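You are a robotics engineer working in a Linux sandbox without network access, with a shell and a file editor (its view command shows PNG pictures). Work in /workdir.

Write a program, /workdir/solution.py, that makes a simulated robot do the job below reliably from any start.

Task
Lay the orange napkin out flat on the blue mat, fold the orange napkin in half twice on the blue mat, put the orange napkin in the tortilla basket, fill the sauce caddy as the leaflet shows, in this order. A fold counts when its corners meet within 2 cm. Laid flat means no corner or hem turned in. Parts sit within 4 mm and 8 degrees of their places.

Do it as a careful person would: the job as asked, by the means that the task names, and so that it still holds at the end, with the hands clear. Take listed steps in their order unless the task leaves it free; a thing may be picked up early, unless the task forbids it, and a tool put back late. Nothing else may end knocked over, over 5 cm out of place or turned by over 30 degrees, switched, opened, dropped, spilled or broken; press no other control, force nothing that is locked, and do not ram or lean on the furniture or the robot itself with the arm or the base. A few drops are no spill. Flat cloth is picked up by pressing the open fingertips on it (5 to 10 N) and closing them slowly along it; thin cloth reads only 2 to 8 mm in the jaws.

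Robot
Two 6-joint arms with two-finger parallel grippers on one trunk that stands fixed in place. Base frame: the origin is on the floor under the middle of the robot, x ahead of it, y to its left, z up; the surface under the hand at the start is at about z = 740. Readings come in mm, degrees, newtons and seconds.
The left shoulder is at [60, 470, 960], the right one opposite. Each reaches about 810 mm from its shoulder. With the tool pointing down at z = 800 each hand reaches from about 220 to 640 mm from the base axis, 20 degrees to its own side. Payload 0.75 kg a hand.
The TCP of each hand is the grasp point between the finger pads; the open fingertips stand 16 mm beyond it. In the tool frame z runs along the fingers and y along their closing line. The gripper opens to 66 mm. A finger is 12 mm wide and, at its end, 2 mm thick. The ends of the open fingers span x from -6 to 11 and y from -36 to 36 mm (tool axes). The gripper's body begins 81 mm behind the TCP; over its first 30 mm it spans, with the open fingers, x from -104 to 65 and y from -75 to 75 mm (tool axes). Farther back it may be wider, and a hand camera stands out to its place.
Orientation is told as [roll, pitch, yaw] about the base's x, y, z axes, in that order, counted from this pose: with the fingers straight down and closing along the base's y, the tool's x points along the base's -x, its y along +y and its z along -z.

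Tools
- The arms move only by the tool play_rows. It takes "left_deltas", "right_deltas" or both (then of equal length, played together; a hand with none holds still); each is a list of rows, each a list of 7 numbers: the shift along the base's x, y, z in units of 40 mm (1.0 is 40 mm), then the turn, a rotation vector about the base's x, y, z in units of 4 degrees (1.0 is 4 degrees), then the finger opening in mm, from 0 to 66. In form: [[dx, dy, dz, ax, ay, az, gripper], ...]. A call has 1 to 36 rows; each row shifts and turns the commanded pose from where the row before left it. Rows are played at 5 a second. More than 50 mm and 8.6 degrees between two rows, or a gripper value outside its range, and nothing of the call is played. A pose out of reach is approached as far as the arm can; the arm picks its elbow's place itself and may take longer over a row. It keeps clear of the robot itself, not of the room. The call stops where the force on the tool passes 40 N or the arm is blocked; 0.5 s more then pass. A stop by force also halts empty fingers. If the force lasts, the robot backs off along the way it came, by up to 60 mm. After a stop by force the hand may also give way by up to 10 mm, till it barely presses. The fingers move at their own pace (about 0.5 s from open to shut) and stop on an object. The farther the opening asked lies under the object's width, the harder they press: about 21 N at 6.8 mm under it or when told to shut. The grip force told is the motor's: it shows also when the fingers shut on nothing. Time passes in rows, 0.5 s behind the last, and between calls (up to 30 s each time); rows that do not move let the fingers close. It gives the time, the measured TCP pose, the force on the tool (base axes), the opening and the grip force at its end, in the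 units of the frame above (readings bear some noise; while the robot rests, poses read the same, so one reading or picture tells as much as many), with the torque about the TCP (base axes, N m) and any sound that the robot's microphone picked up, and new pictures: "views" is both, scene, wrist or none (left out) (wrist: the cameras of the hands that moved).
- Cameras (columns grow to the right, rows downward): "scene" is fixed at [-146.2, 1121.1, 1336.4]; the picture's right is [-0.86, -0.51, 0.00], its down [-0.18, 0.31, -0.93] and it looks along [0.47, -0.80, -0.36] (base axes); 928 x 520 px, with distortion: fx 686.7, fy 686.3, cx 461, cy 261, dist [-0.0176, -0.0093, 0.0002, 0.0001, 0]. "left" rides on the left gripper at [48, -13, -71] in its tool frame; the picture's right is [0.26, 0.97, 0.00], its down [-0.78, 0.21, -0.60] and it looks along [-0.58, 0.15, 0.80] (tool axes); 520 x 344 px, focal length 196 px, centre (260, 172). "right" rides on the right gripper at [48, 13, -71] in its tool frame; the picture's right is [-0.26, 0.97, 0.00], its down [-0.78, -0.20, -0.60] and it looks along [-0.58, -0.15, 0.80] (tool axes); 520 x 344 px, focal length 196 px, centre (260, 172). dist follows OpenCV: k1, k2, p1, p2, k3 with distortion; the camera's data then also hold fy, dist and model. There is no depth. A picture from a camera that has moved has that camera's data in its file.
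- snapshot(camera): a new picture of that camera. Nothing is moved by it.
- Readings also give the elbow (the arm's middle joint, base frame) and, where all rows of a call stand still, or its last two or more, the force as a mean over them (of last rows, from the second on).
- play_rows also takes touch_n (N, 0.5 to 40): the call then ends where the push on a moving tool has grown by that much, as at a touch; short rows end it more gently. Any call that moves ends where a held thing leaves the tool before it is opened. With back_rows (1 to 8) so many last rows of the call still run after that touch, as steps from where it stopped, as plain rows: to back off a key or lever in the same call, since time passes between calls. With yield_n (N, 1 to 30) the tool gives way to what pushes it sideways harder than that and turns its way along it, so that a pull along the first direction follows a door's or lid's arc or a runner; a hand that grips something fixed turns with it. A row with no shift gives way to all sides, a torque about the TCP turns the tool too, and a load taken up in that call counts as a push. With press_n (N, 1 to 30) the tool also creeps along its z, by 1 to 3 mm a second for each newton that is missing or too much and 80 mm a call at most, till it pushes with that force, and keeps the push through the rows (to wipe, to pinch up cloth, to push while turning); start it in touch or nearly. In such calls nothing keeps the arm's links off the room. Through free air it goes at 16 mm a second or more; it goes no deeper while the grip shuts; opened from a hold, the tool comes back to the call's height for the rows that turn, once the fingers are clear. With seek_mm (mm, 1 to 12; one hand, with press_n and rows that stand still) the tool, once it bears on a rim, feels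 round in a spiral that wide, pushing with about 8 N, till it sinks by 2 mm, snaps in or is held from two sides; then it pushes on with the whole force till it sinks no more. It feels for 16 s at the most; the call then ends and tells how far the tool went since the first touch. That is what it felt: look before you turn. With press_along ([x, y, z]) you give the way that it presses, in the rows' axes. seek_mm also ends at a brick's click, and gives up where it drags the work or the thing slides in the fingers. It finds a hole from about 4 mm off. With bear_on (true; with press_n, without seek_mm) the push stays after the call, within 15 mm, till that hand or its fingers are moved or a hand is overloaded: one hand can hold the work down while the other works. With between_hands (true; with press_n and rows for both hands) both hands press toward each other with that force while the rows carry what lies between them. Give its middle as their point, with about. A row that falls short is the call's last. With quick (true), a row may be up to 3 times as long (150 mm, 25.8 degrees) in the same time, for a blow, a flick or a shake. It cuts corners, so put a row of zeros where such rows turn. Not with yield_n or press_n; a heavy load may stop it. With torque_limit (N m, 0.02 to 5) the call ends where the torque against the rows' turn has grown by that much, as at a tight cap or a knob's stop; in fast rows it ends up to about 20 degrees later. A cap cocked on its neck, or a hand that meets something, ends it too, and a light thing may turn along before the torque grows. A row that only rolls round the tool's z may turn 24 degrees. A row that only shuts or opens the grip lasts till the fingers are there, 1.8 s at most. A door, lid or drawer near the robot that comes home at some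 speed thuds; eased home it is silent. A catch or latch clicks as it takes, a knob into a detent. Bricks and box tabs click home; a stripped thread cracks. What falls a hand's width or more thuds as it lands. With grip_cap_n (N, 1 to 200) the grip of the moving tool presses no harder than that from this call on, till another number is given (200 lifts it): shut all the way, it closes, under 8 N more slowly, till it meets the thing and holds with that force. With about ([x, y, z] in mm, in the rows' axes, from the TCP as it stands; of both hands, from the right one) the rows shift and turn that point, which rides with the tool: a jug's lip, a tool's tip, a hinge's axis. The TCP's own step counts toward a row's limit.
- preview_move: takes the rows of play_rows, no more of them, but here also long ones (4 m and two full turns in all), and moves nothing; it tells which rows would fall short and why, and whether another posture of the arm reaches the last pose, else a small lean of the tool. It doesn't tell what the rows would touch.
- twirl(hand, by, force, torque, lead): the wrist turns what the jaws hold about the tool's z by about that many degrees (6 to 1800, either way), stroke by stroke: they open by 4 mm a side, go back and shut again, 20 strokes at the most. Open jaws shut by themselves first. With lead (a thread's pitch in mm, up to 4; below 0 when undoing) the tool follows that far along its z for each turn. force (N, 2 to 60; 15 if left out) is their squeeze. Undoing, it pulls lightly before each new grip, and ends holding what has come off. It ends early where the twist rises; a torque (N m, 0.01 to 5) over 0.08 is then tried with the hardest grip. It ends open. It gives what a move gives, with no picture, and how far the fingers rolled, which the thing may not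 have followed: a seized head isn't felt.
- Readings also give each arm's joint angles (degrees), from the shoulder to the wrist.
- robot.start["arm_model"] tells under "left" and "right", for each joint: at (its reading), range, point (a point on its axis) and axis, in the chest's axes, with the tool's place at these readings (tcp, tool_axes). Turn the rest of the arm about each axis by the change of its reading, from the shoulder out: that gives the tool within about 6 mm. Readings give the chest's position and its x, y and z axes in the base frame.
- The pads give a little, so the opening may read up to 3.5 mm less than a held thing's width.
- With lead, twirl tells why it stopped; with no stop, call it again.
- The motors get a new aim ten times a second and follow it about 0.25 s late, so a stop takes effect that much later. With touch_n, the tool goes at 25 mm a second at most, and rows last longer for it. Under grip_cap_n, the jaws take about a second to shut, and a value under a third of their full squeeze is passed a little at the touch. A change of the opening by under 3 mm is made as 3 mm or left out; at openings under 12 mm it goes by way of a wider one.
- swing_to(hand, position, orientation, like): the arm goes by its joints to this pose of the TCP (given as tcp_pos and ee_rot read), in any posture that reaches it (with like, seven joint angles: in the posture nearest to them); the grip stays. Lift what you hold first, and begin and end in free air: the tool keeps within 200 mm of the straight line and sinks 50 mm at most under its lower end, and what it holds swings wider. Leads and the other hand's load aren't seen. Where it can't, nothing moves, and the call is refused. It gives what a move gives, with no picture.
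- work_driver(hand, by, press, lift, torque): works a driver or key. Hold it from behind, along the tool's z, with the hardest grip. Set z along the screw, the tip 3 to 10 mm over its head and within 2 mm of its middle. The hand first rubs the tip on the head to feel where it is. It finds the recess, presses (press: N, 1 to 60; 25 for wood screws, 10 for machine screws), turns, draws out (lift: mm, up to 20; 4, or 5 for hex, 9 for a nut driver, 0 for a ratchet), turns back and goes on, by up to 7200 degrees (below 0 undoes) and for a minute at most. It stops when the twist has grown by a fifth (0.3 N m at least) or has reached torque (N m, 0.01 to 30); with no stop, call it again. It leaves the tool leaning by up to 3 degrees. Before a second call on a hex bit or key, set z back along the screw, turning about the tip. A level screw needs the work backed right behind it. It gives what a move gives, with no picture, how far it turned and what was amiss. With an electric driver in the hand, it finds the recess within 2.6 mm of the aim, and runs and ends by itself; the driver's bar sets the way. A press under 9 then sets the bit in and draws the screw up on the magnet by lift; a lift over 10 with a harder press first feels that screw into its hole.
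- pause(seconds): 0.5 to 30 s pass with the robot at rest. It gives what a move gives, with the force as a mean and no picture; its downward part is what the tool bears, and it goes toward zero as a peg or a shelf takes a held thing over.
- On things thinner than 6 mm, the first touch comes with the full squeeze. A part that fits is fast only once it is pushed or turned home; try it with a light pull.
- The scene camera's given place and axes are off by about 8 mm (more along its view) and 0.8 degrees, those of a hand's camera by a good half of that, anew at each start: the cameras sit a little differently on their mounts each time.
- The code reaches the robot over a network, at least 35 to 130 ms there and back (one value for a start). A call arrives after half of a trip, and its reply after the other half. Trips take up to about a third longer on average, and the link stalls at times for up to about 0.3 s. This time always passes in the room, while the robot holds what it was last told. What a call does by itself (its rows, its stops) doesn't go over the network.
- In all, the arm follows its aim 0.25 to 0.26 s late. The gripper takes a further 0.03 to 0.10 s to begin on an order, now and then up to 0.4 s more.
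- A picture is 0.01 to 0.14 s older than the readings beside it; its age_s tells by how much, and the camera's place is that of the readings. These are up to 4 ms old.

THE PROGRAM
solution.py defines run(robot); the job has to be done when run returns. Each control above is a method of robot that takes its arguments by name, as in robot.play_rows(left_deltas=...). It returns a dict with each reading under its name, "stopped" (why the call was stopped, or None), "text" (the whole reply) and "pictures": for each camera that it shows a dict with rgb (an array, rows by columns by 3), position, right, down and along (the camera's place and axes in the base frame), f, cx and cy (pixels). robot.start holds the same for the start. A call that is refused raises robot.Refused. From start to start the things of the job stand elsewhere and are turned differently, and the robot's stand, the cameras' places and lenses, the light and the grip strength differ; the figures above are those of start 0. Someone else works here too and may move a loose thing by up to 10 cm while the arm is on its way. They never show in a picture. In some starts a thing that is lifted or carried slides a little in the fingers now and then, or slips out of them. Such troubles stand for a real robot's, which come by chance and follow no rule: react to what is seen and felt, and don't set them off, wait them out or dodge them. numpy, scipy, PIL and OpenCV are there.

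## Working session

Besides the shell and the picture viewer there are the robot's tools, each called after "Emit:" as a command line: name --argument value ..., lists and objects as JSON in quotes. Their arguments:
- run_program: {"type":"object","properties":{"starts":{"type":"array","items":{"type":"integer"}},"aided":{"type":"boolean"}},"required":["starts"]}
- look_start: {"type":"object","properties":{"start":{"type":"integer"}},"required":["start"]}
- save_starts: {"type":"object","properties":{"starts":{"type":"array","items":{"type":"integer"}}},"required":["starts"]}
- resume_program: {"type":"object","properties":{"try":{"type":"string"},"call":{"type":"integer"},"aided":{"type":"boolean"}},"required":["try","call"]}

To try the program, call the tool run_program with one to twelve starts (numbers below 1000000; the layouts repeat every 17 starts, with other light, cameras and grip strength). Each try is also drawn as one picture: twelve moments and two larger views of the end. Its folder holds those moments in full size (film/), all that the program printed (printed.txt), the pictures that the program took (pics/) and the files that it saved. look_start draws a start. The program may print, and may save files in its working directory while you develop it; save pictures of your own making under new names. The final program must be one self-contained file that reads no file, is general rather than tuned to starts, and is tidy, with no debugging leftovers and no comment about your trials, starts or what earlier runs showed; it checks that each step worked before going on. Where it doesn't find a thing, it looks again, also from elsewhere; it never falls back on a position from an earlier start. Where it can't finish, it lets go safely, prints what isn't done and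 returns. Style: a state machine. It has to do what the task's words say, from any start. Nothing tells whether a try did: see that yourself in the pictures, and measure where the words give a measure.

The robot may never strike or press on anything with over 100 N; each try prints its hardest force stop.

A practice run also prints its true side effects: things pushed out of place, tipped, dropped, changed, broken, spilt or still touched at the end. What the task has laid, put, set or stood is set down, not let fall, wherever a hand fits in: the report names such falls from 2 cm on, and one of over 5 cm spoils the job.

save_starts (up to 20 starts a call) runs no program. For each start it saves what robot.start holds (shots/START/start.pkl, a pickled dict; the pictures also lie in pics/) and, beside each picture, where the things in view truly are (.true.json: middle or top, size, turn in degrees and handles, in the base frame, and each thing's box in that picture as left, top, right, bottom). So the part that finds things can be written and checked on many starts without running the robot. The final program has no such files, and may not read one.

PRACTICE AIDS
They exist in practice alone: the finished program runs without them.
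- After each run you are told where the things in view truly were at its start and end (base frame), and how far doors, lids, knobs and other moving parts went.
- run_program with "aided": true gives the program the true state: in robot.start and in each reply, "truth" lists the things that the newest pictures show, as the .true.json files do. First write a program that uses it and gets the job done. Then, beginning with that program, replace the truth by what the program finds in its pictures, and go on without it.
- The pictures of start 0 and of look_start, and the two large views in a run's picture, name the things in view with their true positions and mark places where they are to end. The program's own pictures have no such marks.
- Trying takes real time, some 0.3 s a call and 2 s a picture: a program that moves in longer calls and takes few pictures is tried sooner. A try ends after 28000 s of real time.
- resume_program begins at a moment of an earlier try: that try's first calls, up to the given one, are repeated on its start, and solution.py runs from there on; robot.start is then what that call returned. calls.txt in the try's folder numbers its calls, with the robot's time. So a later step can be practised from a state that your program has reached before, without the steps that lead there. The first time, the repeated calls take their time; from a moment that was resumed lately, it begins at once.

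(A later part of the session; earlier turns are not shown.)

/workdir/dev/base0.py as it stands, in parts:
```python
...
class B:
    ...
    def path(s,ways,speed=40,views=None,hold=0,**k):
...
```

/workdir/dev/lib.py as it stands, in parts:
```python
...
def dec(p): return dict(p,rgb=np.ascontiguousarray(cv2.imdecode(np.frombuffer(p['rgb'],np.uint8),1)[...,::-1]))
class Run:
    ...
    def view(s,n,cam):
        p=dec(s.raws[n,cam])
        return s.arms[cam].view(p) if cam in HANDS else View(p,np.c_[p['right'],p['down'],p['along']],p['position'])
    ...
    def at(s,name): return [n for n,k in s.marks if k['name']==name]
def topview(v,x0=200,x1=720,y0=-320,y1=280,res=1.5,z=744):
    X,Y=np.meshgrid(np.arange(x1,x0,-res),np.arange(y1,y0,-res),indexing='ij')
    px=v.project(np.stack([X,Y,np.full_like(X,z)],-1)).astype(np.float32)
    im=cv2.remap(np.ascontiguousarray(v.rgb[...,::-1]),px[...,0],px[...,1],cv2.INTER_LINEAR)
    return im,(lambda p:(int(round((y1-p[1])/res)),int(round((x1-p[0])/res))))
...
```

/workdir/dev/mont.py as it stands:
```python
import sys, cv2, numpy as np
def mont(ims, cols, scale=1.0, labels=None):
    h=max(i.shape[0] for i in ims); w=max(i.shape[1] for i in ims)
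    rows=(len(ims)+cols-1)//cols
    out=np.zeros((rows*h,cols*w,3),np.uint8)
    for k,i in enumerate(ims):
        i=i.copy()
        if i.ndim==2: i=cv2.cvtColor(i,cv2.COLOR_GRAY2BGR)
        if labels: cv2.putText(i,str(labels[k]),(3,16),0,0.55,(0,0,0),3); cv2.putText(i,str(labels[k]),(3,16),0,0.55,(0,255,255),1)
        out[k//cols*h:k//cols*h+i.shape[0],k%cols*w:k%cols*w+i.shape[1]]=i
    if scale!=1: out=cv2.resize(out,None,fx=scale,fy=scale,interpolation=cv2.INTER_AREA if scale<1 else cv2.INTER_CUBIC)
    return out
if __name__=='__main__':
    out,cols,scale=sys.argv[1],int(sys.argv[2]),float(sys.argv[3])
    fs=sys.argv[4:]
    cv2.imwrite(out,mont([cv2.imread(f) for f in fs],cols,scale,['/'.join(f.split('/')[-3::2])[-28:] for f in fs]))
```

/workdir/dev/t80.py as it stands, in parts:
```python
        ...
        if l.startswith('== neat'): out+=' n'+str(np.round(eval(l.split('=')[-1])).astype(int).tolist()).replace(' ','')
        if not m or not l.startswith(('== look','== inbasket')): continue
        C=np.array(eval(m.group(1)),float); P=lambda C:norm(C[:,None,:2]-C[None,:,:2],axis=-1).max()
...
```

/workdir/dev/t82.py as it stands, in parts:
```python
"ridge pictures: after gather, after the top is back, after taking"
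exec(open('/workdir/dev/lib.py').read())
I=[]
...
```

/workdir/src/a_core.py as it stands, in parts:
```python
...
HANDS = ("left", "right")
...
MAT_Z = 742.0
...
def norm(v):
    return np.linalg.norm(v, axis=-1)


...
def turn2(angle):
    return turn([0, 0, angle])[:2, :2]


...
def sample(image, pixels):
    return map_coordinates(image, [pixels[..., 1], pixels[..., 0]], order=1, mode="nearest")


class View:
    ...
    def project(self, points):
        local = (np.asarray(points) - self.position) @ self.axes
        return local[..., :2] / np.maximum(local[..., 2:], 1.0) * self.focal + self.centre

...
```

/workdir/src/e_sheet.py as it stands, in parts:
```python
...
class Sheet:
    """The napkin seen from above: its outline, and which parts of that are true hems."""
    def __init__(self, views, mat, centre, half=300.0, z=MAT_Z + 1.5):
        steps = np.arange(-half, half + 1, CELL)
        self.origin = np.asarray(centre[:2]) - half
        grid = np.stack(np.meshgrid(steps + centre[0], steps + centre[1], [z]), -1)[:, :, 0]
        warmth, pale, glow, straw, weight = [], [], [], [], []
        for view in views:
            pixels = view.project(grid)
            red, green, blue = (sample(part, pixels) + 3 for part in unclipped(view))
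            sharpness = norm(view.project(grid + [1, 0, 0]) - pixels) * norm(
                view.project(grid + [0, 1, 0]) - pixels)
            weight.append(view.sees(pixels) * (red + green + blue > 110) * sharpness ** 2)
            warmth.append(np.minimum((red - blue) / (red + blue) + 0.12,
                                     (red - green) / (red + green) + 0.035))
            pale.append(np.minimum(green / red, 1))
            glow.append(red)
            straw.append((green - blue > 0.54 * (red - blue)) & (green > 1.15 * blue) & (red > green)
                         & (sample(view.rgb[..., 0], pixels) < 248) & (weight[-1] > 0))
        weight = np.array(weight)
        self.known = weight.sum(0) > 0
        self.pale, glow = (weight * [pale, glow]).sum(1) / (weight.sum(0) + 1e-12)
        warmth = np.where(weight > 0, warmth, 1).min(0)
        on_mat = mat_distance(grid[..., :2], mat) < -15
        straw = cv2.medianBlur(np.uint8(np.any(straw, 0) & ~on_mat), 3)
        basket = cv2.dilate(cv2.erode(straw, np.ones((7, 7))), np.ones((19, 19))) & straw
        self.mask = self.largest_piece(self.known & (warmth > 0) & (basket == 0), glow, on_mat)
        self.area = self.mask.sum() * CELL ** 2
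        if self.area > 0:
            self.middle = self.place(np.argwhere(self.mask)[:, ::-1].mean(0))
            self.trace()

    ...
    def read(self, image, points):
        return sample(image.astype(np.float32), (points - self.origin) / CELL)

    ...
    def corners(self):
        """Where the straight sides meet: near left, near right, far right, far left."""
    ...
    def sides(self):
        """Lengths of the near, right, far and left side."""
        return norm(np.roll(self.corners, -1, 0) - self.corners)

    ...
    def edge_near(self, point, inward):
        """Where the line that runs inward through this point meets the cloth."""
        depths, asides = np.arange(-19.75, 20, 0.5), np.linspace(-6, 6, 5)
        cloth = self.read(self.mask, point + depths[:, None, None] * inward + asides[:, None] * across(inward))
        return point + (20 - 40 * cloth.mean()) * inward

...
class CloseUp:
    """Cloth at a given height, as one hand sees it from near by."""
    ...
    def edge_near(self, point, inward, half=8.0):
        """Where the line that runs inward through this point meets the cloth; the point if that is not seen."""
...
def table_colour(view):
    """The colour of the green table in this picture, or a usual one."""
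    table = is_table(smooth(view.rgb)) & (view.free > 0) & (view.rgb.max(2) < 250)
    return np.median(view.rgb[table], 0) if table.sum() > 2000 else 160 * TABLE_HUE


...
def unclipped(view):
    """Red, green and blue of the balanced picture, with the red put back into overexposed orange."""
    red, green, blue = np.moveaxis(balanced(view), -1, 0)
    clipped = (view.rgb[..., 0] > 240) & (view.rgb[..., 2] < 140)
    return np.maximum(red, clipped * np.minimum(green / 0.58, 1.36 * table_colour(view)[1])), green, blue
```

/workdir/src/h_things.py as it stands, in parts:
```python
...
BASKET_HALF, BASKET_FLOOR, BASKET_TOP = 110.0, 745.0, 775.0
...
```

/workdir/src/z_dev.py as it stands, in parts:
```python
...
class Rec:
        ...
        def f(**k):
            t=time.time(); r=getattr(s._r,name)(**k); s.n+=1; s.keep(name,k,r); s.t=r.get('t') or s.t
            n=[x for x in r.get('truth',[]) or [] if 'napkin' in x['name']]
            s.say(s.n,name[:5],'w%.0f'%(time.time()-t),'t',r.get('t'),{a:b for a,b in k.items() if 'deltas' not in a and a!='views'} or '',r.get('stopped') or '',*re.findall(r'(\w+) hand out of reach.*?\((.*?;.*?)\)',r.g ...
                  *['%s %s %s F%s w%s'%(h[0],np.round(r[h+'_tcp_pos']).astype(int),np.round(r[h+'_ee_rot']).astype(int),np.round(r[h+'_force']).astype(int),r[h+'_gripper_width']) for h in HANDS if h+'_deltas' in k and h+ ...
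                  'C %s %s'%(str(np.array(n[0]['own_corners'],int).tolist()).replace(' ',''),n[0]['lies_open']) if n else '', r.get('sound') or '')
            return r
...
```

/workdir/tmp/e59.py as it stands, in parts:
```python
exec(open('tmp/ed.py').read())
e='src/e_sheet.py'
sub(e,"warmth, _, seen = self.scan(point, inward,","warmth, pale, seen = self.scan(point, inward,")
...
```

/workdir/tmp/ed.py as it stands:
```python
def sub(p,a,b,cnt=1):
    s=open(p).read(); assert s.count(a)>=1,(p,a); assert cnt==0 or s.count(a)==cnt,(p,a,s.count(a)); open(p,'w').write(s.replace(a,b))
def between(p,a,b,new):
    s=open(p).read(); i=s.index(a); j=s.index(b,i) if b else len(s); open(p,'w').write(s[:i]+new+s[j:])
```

View /workdir/tmp/a.png

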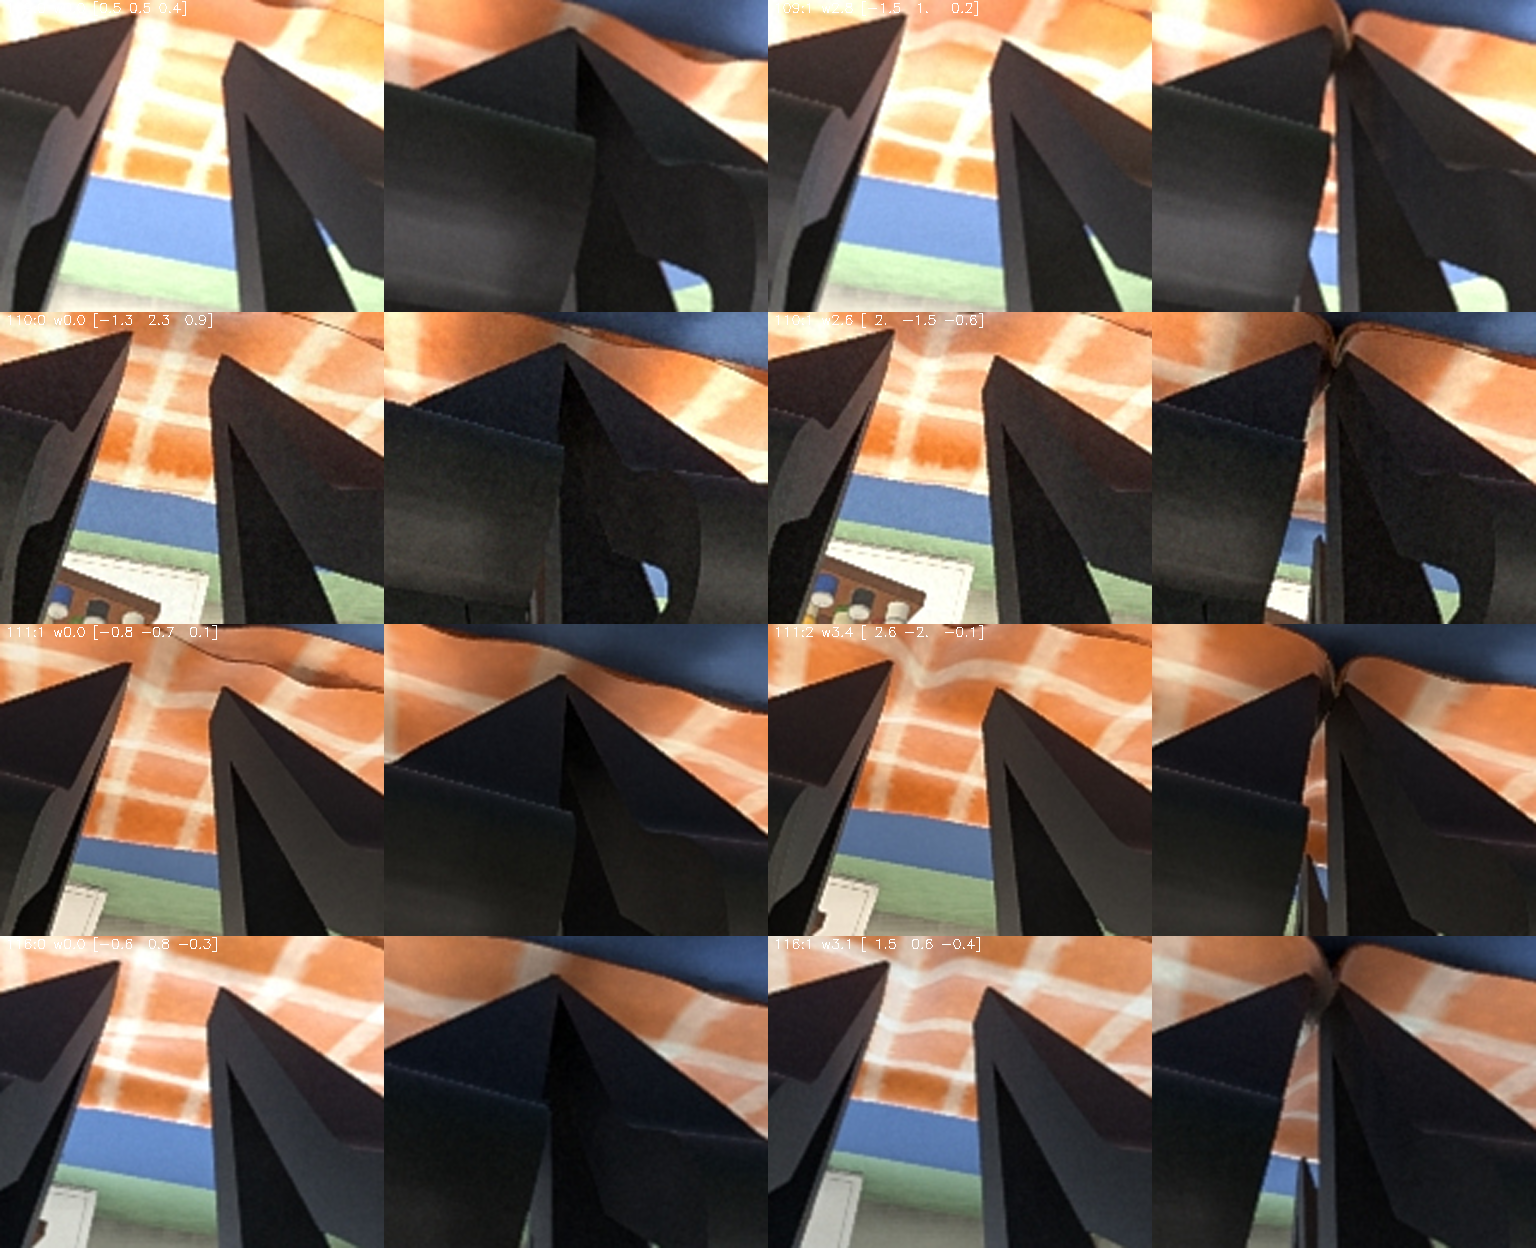

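```bash
cd /workdir; cat > dev/t83.py <<'E'
import glob,re,numpy as np
rows=[]
for d in sorted(sum([glob.glob(f'/workdir/runs/{p}_start*') for p in ('047','049','051','054','057','058')],[])):
    L=open(d+'/dev.txt').read().split('\n')
    for i,l in enumerate(L):
        if l.startswith('== ridge'):
            land=[x for x in L[max(0,i-14):i] if x.startswith('== landed s=l')]
            press=[x for x in L[i-4:i] if 'press_n' in x][-1]
            st=[x for x in L[:i] if x.startswith('== strips')][-1].split()[2]
            rest=L[i:i+45]; took=[x for x in rest if x.startswith('== took')]; q=[x for x in L[i:i+70] if 'check_folded area' in x]
            rows.append((took[0].split()[2] if took else '-',d[-12:].replace('_start','/'),l[9:],land[-1][14:] if land else '',re.search(r'l \[.*?w[\d.]+',press).group(0),st[3:].rsplit(',',2)[0],re.search(r'P\[.*,(\d+)\]',q[0]).group(1) if q and took and took[0].split()[2]!='w=0.0' else ''))
for r in sorted(rows): print(*r)
E
python3 dev/t83.py | cut -c1-170
```

```text
w=0.0 /057/99 w=21.2 off=[0.7,0.4]  miss=[-0.8,1.1]  l [316 -25 761] [  3 -28  -3] F[-2  3 10] w21.8 [14.0,13.0 
w=0.0 058/109 w=21.5 off=[0.6,-2.7]  miss=[-1.8,-0.1]  l [321 -38 759] [ -1 -24   1] F[-3  6  9] w21.5 [13.5,12.5 
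w=0.0 058/110 w=20.4 off=[-0.4,-2.0]  miss=[-0.8,2.4]  l [322 -39 762] [  2 -29  -5] F[-4  6 10] w21.1 [15.5,13.5 
w=0.0 058/111 w=20.1 off=[-1.3,-2.2]  miss=[0.3,1.2]  l [319 -45 764] [  0 -30  -4] F[ 0  5 10] w20.5 [15.5,15.0 
w=0.0 058/114 w=20.9 off=[1.3,1.6]  miss=[3.5,3.0]  l [341 -25 762] [  2 -26   2] F[0 3 8] w22.0 [11.0,13.5 
w=0.0 058/116 w=20.9 off=[-1.7,-1.9]  miss=[0.1,2.8]  l [324 -35 761] [  3 -28  -1] F[-4  6 12] w21.4 [17.0,15.5 
w=0.0 058/116 w=20.9 off=[1.0,-0.5]  miss=[-0.9,0.3]  l [325 -32 761] [  3 -28  -3] F[-4  6 10] w21.4 [17.0,15.5 
w=0.0 058/116 w=21.4 off=[-0.9,-3.1]  miss=[0.8,2.1]  l [320 -28 761] [  3 -28  -2] F[-4  9 10] w22.0 [12.5,11.5 
w=1.5 058/111 w=23.2 off=[2.3,-2.9]  miss=[0.6,-0.7]  l [321 -47 763] [  0 -30  -3] F[-4  7  9] w20.5 [14.5,16.0 135
w=1.9 /057/98 w=18.6 off=[-0.4,-1.0]  miss=[-0.5,2.1]  l [314 -52 763] [  2 -31  -9] F[-3  5  9] w19.0 [16.0,15.0 110
w=1.9 058/111 w=20.9 off=[0.2,1.1]  miss=[-1.4,0.6]  l [320 -42 764] [  0 -30  -2] F[-1  1  3] w21.7 [11.5,12.0 17
w=2.2 058/114 w=20.9 off=[0.3,0.2]  miss=[-1.9,-0.1]  l [335 -32 762] [  2 -25   3] F[ 0  5 11] w21.6 [13.0,15.5 43
w=2.2 058/114 w=20.9 off=[3.1,2.0]  miss=[-2.6,-2.5]  l [325 -25 762] [  2 -26   2] F[-1  2  2] w21.2 [17.0,13.5 30
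w=2.3 057/102 w=20.2 off=[1.5,-1.2]  miss=[0.3,0.1]  l [314 -38 763] [  0 -27   2] F[-3  6  9] w17.6 [12.5,16.0 10
w=2.3 058/115 w=22.2 off=[1.8,-2.3]  miss=[1.7,0.1]  l [313 -51 763] [  1 -30  -9] F[-1  3  6] w21.8 [12.5,15.0 26
w=2.4 /057/99 w=21.2 off=[-2.0,-1.0]  miss=[-0.7,2.5]  l [319 -24 761] [  3 -28  -5] F[-2  7  8] w21.9 [15.0,13.5 9
w=2.4 057/101 w=17.1 off=[1.9,-1.1]  miss=[0.2,0.1]  l [321 -33 762] [ -2 -27   4] F[-4  8 10] w17.8 [15.5,14.5 17
w=2.4 058/106 w=20.4 off=[-0.3,-0.7]  miss=[-0.9,1.6]  l [312 -36 758] [ -3 -24   2] F[-4  9 10] w21.1 [16.5,13.5 
w=2.5 058/105 w=20.5 off=[-0.1,-2.2]  miss=[0.6,1.2]  l [320 -34 762] [ -1 -29   0] F[-3  9 10] w21.3 [14.5,13.0 21
w=2.5 058/112 w=20.7 off=[0.7,-3.8]  miss=[0.2,0.1]  l [320 -41 761] [  2 -32  -6] F[-1  6 10] w21.3 [14.5,13.5 32
w=2.6 058/110 w=23.1 off=[2.4,-0.8]  miss=[-0.6,-0.5]  l [325 -40 762] [  2 -30  -5] F[-3  4 10] w20.4 [16.0,16.5 14
w=2.8 058/108 w=23.0 off=[2.0,-1.7]  miss=[-0.4,-1.4]  l [320 -47 767] [ -1 -30  -1] F[-3  7  9] w20.4 [15.5,17.0 8
w=2.8 058/109 w=21.0 off=[0.6,0.8]  miss=[-0.5,0.3]  l [323 -33 759] [  0 -24   1] F[-3  2 11] w21.2 [15.5,13.5 18
w=3.0 /057/96 w=23.8 off=[2.1,0.7]  miss=[-2.3,-1.9]  l [323 -30 763] [ -2 -29   6] F[0 4 9] w21.2 [15.5,14.5 11
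w=3.1 058/113 w=20.4 off=[0.5,-0.0]  miss=[0.6,-0.2]  l [324 -29 763] [ -1 -30   4] F[-1  2  2] w20.7 [13.5,14.5 11
w=3.1 058/116 w=20.9 off=[2.4,-3.3]  miss=[1.1,-0.1]  l [324 -28 761] [  3 -30  -2] F[-2  2  8] w21.2 [16.0,13.0 28
w=3.4 058/107 w=20.7 off=[1.3,1.1]  miss=[-1.6,0.5]  l [322 -38 762] [ -1 -28   0] F[-4  7  9] w21.4 [13.0,15.5 12
w=3.4 058/111 w=22.8 off=[1.9,-0.9]  miss=[0.4,-0.0]  l [322 -44 763] [  0 -30  -4] F[-3  5  9] w20.1 [15.0,11.5 14
w=3.8 /057/93 w=21.8 off=[2.6,-1.2]  miss=[-0.3,-0.1]  l [322 -41 762] [  1 -29  -4] F[-3  5  8] w22.5 [13.0,12.5 19
```

```bash
cd /workdir; cat > dev/t84.py <<'E'
exec(open('/workdir/dev/lib.py').read())
I=[]
for s in (105,106,107,108,109,110,111,112,113,114):
    r=Run(f'058_start{s}'); n=r.at('inbasket')[0]; b=[k['at'] for m,k in r.marks if k['name']=='basket' and m<=n and k['at'] is not None][-1]
    v=r.view(n,'left'); sh=Sheet([v],r.mat,b,180,BASKET_FLOOR+6); im,f=topview(v,b[0]-150,b[0]+150,b[1]-150,b[1]+150,0.95,BASKET_FLOOR+6)
    for p in sh.outline[::2]: cv2.circle(im,f(p),0,(0,0,0),-1)
    for j,p in enumerate(r.corners[n]): cv2.circle(im,f(p),2,[(0,0,255),(255,0,0),(0,255,255),(255,0,255)][j],-1)
    cv2.putText(im,f"{s} {np.round(sh.sides()).astype(int)} {sh.area/900:.0f}",(2,12),0,0.45,(0,0,0),1); I.append(im[:315,:315])
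cv2.imwrite('/workdir/tmp/a.png',np.vstack([np.hstack(I[i:i+5]) for i in range(0,len(I),5)]))
E
python3 dev/t84.py
```

```text
(no output)
```

View /workdir/tmp/a.png

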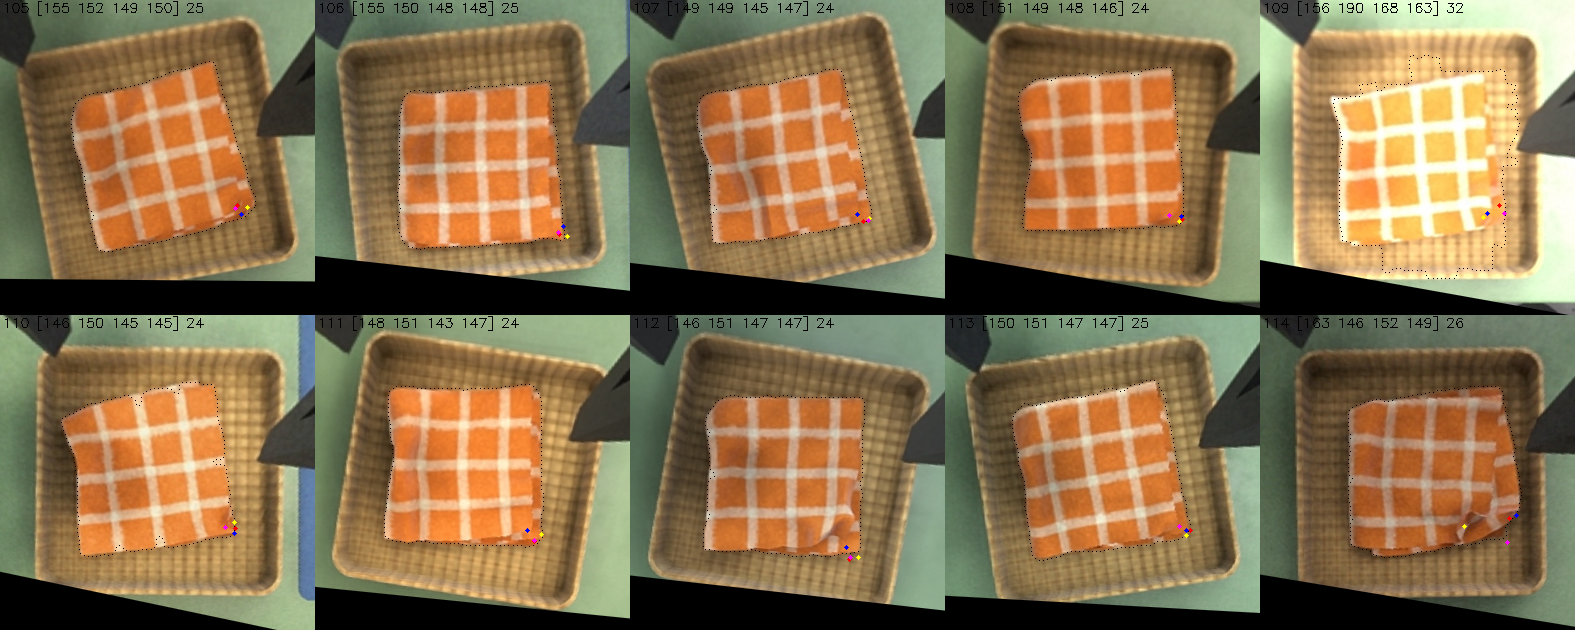

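```bash
cd /workdir; cat > dev/t85.py <<'E'
exec(open('/workdir/dev/lib.py').read())
import itertools
I=[]
# all in-basket views so far: colours of the orange and of the straw
for d in sorted(glob.glob('/workdir/runs/05[478]_start*')):
    if 'inbasket' not in open(d+'/dev.txt').read(): continue
    r=Run(d.split('/')[-1]); n=r.at('inbasket')[0]; b=[k['at'] for m,k in r.marks if k['name']=='basket' and m<=n and k['at'] is not None][-1]
    v=r.view(n,'left'); g=np.stack(np.meshgrid(np.arange(-100,101,2.),np.arange(-100,101,2.)),-1).reshape(-1,2); P=np.c_[g@turn2(b[2]).T+b[:2],np.full(len(g),750)]
    c=np.stack([sample(v.rgb[...,k].astype(np.float32),v.project(P)[None])[0] for k in range(3)],-1); m=np.abs(g).max(1)
    nap=c[m<50]; nap=nap[nap[:,2]<np.percentile(nap[:,2],50)]; st=c[m>92]
    print(d[-12:],'table',table_colour(v),'orange',np.median(nap,0),'straw',np.percentile(st,[10,50,90],axis=0).astype(int).tolist())
E
python3 dev/t85.py
```

```text
/054_start81 table [ 99. 121.  91.] orange [172.5  92.9  38.9] straw [[80, 61, 37], [104, 81, 51], [127, 100, 64]]
/054_start82 table [108. 128.  92.] orange [200.4 109.7  43.8] straw [[93, 71, 41], [119, 92, 55], [145, 115, 72]]
/054_start83 table [127. 141. 104.] orange [207.9 105.4  39.9] straw [[86, 62, 36], [121, 87, 51], [151, 111, 67]]
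/054_start84 table [148. 171. 129.] orange [252.2 146.   64.9] straw [[121, 89, 51], [156, 119, 72], [199, 156, 98]]
/054_start86 table [110. 129.  96.] orange [196.5 100.2  40.2] straw [[78, 60, 36], [114, 85, 51], [140, 107, 69]]
/054_start88 table [ 96. 122.  96.] orange [175.1  95.   40.2] straw [[71, 57, 36], [99, 81, 53], [117, 95, 63]]
057_start101 table [115. 145. 117.] orange [225.4 127.9  56.3] straw [[89, 71, 44], [132, 109, 73], [173, 145, 99]]
057_start102 table [127. 155. 115.] orange [197.  108.6  46.6] straw [[78, 64, 39], [119, 92, 58], [158, 125, 79]]
/057_start93 table [103. 126.  91.] orange [207.4 113.   44.5] straw [[86, 65, 37], [115, 88, 53], [156, 122, 74]]
/057_start96 table [122. 150. 116.] orange [224.4 123.7  51.3] straw [[88, 69, 42], [130, 103, 65], [163, 134, 87]]
/057_start99 table [115. 145. 113.] orange [204.3 114.5  50.8] straw [[91, 74, 48], [123, 99, 65], [151, 124, 83]]
058_start105 table [113. 134.  99.] orange [206.3 112.7  44. ] straw [[89, 67, 39], [121, 92, 56], [149, 116, 71]]
058_start106 table [110. 135. 103.] orange [215.8 119.4  51. ] straw [[88, 69, 42], [122, 96, 60], [166, 138, 91]]
058_start107 table [110. 134. 105.] orange [205.5 116.1  50.6] straw [[88, 70, 44], [127, 101, 65], [159, 130, 86]]
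058_start108 table [120. 142. 105.] orange [213.7 116.6  46.6] straw [[89, 68, 39], [117, 89, 54], [153, 119, 73]]
058_start109 table [184. 214. 167.] orange [252.4 199.2  93.5] straw [[146, 113, 74], [207, 162, 104], [249, 201, 133]]
058_start110 table [143. 167. 123.] orange [229.4 134.7  61.3] straw [[90, 70, 43], [149, 115, 67], [183, 144, 89]]
058_start111 table [136. 159. 116.] orange [240.4 131.8  51.9] straw [[89, 66, 42], [134, 101, 59], [180, 140, 84]]
058_start112 table [106. 132. 106.] orange [189.7 107.8  46.8] straw [[71, 58, 39], [113, 91, 59], [153, 126, 83]]
058_start113 table [119. 150. 115.] orange [203.8 115.2  48.2] straw [[81, 67, 42], [118, 96, 61], [149, 124, 80]]
058_start114 table [ 86. 104.  82.] orange [169.6  89.8  37.8] straw [[59, 43, 25], [96, 73, 46], [136, 106, 67]]
```

```bash
cd /workdir; mkdir -p old58 && cp src/* old58/; cat > tmp/e1.py <<'E'
exec(open('tmp/ed.py').read())
p='src/e_sheet.py'
sub(p,'''            straw.append((green - blue > 0.54 * (red - blue)) & (green > 1.15 * blue) & (red > green)
                         & (sample(view.rgb[..., 0], pixels) < 248) & (weight[-1] > 0))
''','''            straw.append(np.where(sample(view.rgb[..., 0], pixels) < 244,
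                                  (green - blue > 0.54 * (red - blue)) & (green > 1.15 * blue),
                                  np.abs(blue / green - 0.65) < 0.1) & (red > green) & (weight[-1] > 0))
''')
sub(p,"clipped = (view.rgb[..., 0] > 240) & (view.rgb[..., 2] < 140)","clipped = (view.rgb[..., 0] > 240) & (blue < 0.55 * green)")
E
python3 tmp/e1.py; python3 dev/t84.py; cat > dev/t86.py <<'E'
"old against new Sheet on the looks of the brightest runs"
exec(open('/workdir/dev/lib.py').read()); New=Sheet
G=dict(globals()); exec(open('/workdir/old58/e_sheet.py').read(),G); Old=G['Sheet']
for d in sorted(glob.glob('/workdir/runs/0[345]?_start*')):
    if not os.path.exists(d+'/log.pkl') or '== heap' not in open(d+'/dev.txt').read(): continue
    f=open(d+'/log.pkl','rb'); st=pickle.load(f)[3]
    if 'arm_model' not in st or max(np.percentile(dec(st['pictures'][h])['rgb'][...,1],75) for h in HANDS)<175: continue
    r=Run(d.split('/')[-1]); out=[]
    for n in r.at('heap')[:4]:
        V=[r.view(*x) for x in r.raws if x[0]==n and x[1] in HANDS]; c=r.corners[n]
        if c is None: continue
        out.append('%.0f/%.0f'%tuple(S(V,r.mat,c.mean(0),220,MAT_Z+8).area/900 for S in (Old,New)))
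    for n in r.at('look')[1:5]:
        V=[r.view(*x) for x in r.raws if n-1<=x[0]<=n and x[1] in HANDS]
        out.append('L%.0f/%.0f'%tuple(S(V,r.mat,r.mat).area/900 for S in (Old,New)))
    print(d[-12:],[int(table_colour(v)[1]) for v in V],*out)
E
timeout 250 python3 dev/t86.py
```

```text
/037_start51 [173, 162] 28/28 28/28 L33/33 L67/67 L88/88 L98/98
/037_start53 [176, 188] 30/30 L25/25 L60/60 L84/84 L97/97
/041_start63 [227, 180] 30/29 0/0 0/0 0/0 L21/21 L25/25 L50/50 L26/26
/041_start67 [181, 172] 25/25 L40/40 L35/35 L86/86 L98/98
/043_start72 [172, 182] 29/29 L38/38 L60/60 L97/97 L97/97
/043_start77 [168, 165] 32/32 L32/32 L42/42 L94/94 L98/98
/054_start84 [176, 177] 25/25 L25/25 L32/32 L68/68 L96/96
/057_start95 [190, 160] 32/32 L24/24 L41/40 L40/40 L45/45
058_start107 [145, 177] 31/31 31/31 L41/41 L69/69 L96/96 L96/96
058_start109 [239, 197] 29/23 0/0 28/20 L27/27 L43/43 L78/78 L98/98
```

View /workdir/tmp/a.png

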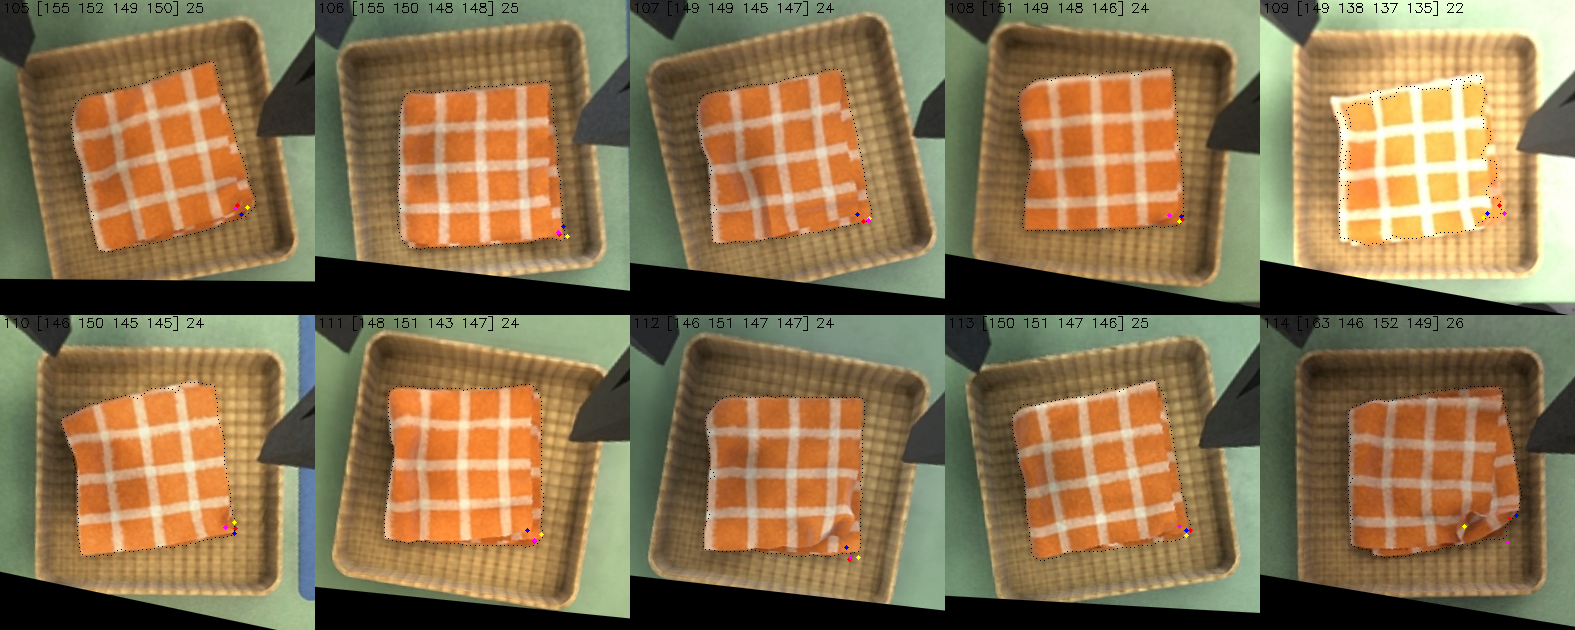

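```bash
cd /workdir; cat > tmp/e1.py <<'E'
exec(open('tmp/ed.py').read())
p='src/e_sheet.py'
sub(p,'''        basket = cv2.dilate(cv2.erode(straw, np.ones((7, 7))), np.ones((19, 19))) & straw
''','''        straw = cv2.morphologyEx(straw, cv2.MORPH_OPEN, np.ones((3, 3)))
        basket = cv2.dilate(cv2.erode(straw, np.ones((7, 7))), np.ones((19, 19))) & straw
''')
sub(p,"1.36 * table_colour","1.5 * table_colour")
E
python3 tmp/e1.py; python3 dev/t84.py; cp tmp/a.png tmp/b.png; cat > dev/t87.py <<'E'
exec(open('/workdir/dev/lib.py').read()); New=Sheet
G=dict(globals()); exec(open('/workdir/old58/e_sheet.py').read(),G); Old=G['Sheet']
I=[]
for d,k in (('058_start109',0),('058_start109',2),('041_start63',0),('057_start95',0),('058_start107',0)):
    r=Run(d); n=r.at('heap')[k]; V=[r.view(*x) for x in r.raws if x[0]==n and x[1] in HANDS]; c=r.corners[n].mean(0)
    im,f=topview(V[0],c[0]-150,c[0]+150,c[1]-150,c[1]+150,0.95,750)
    for S,col in ((Old,(255,0,0)),(New,(0,0,0))):
        sh=S(V,r.mat,c,220,MAT_Z+8)
        for p in sh.outline[::2]: cv2.circle(im,f(p),0,col,-1)
    I.append(im[:315,:315])
cv2.imwrite('/workdir/tmp/a.png',np.vstack([cv2.imread('/workdir/tmp/b.png'),np.hstack(I)]))
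E
python3 dev/t87.py
```

```text
(no output)
```

View /workdir/tmp/a.png

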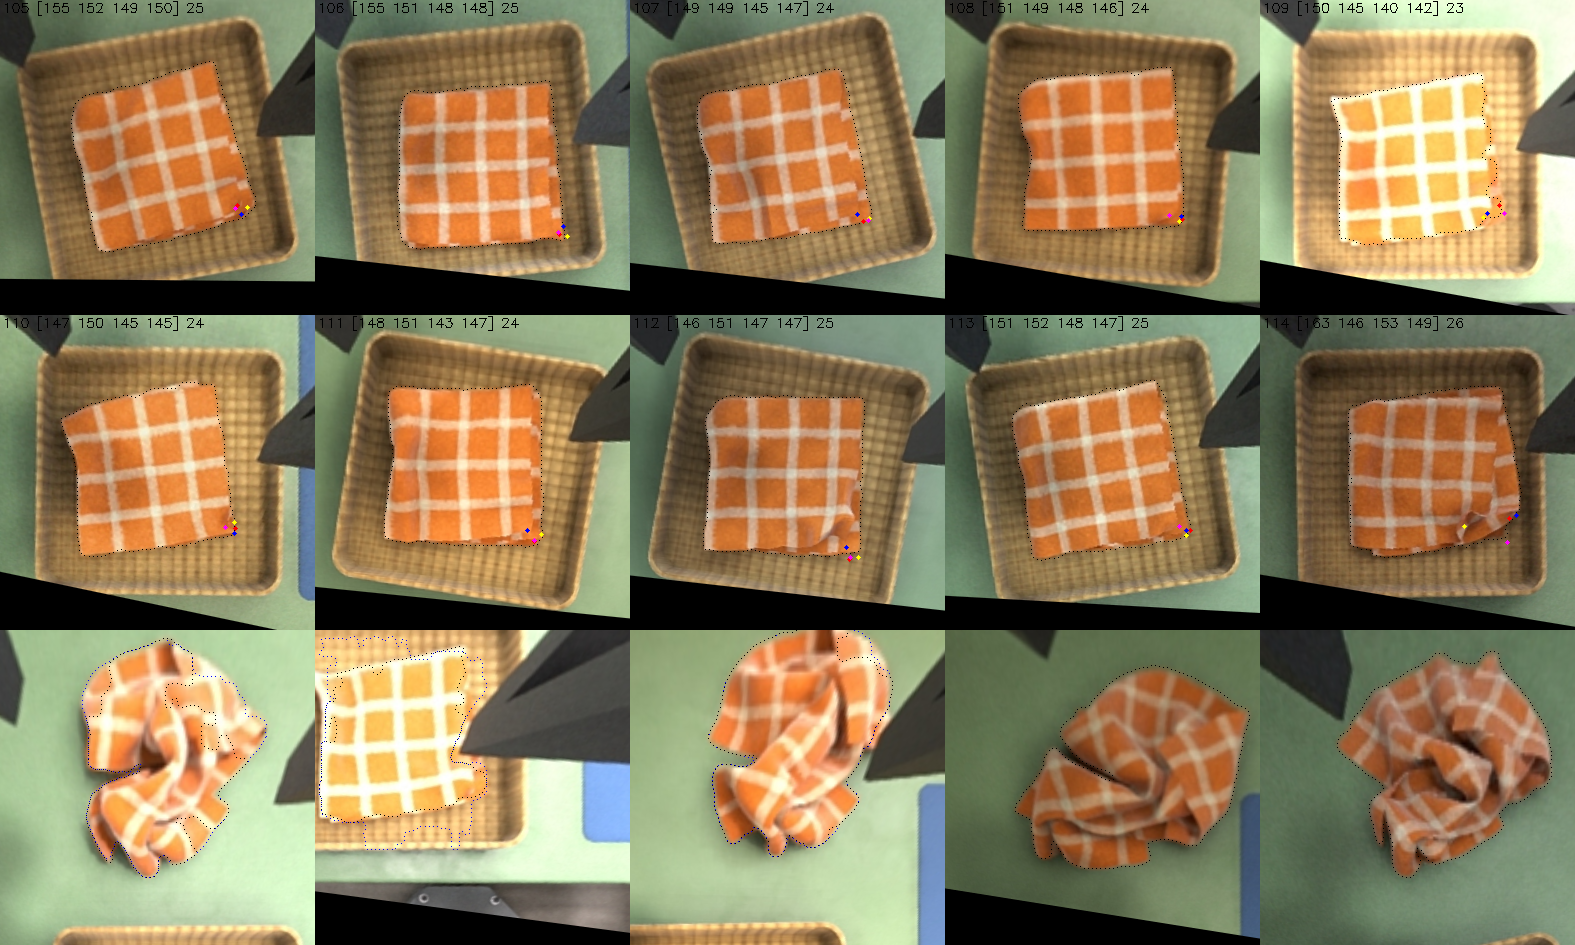

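```bash
cd /workdir; cat > dev/t88.py <<'E'
"sag of the bare lower hem near its corners against the outcome"
exec(open('/workdir/dev/lib.py').read())
for d in sorted(glob.glob('/workdir/runs/05[478]_start*')):
    if '== ridge' not in open(d+'/dev.txt').read(): continue
    r=Run(d.split('/')[-1])
    for g in r.at('ridge'):
        n,k=[(n,k) for n,k in r.marks if k['name']=='strips' and n<g][-1]; ln=max(m for m in r.at('look') if m<n)
        sh=Sheet([r.view(*x) for x in r.raws if ln-1<=x[0]<=ln and x[1] in HANDS],r.mat,r.mat); away,right=sh.axes; out=[]
        for side,corner,way in zip(HANDS,sh.corners,(1,-1)):
            m=max(x[0] for x in r.raws if x[0]<=n and x[1]==side); cu=CloseUp(r.view(m,side),MAT_Z+2.5); hem=cu.edge_near(k['_hems'][side],away)
            side_pt=cu.edge_near(hem+30*away+((corner-hem)@right)*right,way*right)
            out.append([round((cu.edge_near(hem+((side_pt-hem)@right+way*a)*right+6*away,away,3)-hem)@away) for a in (10,16,24)])
        C=r.corners[n]; q=(C[:,:2]-np.mean(list(k['_hems'].values()),0))@np.c_[away,right]; q=q[np.argsort(q[:,1]+0*q[:,0])]
        nxt=min([m for m in r.at('look') if m>g],default=None); D=r.corners[nxt] if nxt else None
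        print(d[-12:].replace('_start','/'),g,out,'true',q.round().astype(int).tolist(),'Q%.0f'%norm(D[:,None,:2]-D[None,:,:2]).max() if nxt else '')
E
python3 dev/t88.py | sed 's/, /,/g'
```

```text
057/101 181 [[3,2,1],[2,1,1]] true [[9,-146],[25,-143],[28,147],[10,149]] Q17
057/102 137 [[2,2,1],[4,4,3]] true [[2,-146],[14,-142],[8,140],[3,150]] Q10
/057/93 146 [[2,1,1],[0,0,1]] true [[11,-152],[23,-147],[10,148],[28,149]] Q19
/057/96 194 [[2,2,1],[3,3,2]] true [[4,-151],[17,-144],[8,147],[21,150]] Q11
/057/98 229 [[2,1,1],[2,2,2]] true [[11,-150],[29,-142],[9,149],[26,152]] Q110
/057/99 116 [[5,5,4],[4,3,2]] true [[16,-152],[5,-149],[10,140],[2,148]] Q291
/057/99 175 [[2,2,2],[2,2,1]] true [[15,-149],[-1,-140],[14,138],[2,145]] Q9
058/105 297 [[12,10,4],[3,2,1]] true [[23,-149],[14,-136],[20,142],[7,146]] Q21
058/106 172 [[10,8,1],[4,4,3]] true [[20,-138],[10,-131],[18,156],[5,157]] Q14
058/107 157 [[1,1,0],[3,3,2]] true [[11,-149],[29,-143],[30,145],[11,147]] Q12
058/108 230 [[4,3,1],[2,2,2]] true [[28,-150],[15,-147],[30,136],[12,146]] Q8
058/109 249 [[3,2,1],[6,5,4]] true [[13,-144],[27,-133],[28,147],[18,150]] Q287
058/109 312 [[1,0,0],[7,6,4]] true [[9,-139],[28,-134],[32,140],[21,148]] Q18
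058/110 208 [[2,1,1],[2,2,1]] true [[12,-148],[29,-140],[32,145],[15,149]] Q292
058/110 259 [[1,1,1],[2,1,1]] true [[6,-145],[22,-137],[8,147],[29,148]] Q14
058/111 160 [[3,2,2],[2,2,1]] true [[30,-150],[17,-150],[29,141],[16,148]] Q135
058/111 288 [[1,1,1],[3,2,1]] true [[12,-153],[25,-136],[11,142],[26,142]] Q288
058/111 336 [[-1,-1,0],[4,3,3]] true [[8,-145],[28,-137],[16,143],[24,143]] Q14
058/111 503 [[1,1,1],[2,2,2]] true [[31,-149],[15,-148],[26,141],[17,149]] Q17
058/112 154 [[1,1,1],[2,2,1]] true [[0,-142],[13,-135],[13,135],[0,151]] Q32
058/113 176 [[2,1,1],[2,1,1]] true [[20,-149],[8,-145],[22,144],[9,152]] Q11
058/114 170 [[2,2,1],[17,16,13]] true [[2,-145],[18,-138],[27,147],[23,148]] Q30
058/114 394 [[10,10,9],[4,5,4]] true [[23,-140],[27,-136],[27,144],[16,153]] Q279
058/114 445 [[4,5,6],[2,3,3]] true [[19,-135],[12,-134],[18,140],[2,147]] Q43
058/115 153 [[1,1,1],[4,4,3]] true [[9,-147],[22,-141],[19,142],[11,151]] Q26
058/116 209 [[3,2,1],[4,2,2]] true [[5,-148],[14,-135],[4,146],[15,149]] Q290
058/116 258 [[2,1,1],[2,0,0]] true [[-1,-144],[17,-141],[1,146],[12,148]] Q28
058/116 496 [[3,3,1],[5,5,5]] true [[3,-145],[21,-145],[8,146],[25,147]] Q288
058/116 540 [[3,3,1],[1,0,1]] true [[19,-148],[0,-146],[12,140],[-5,141]] 
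```

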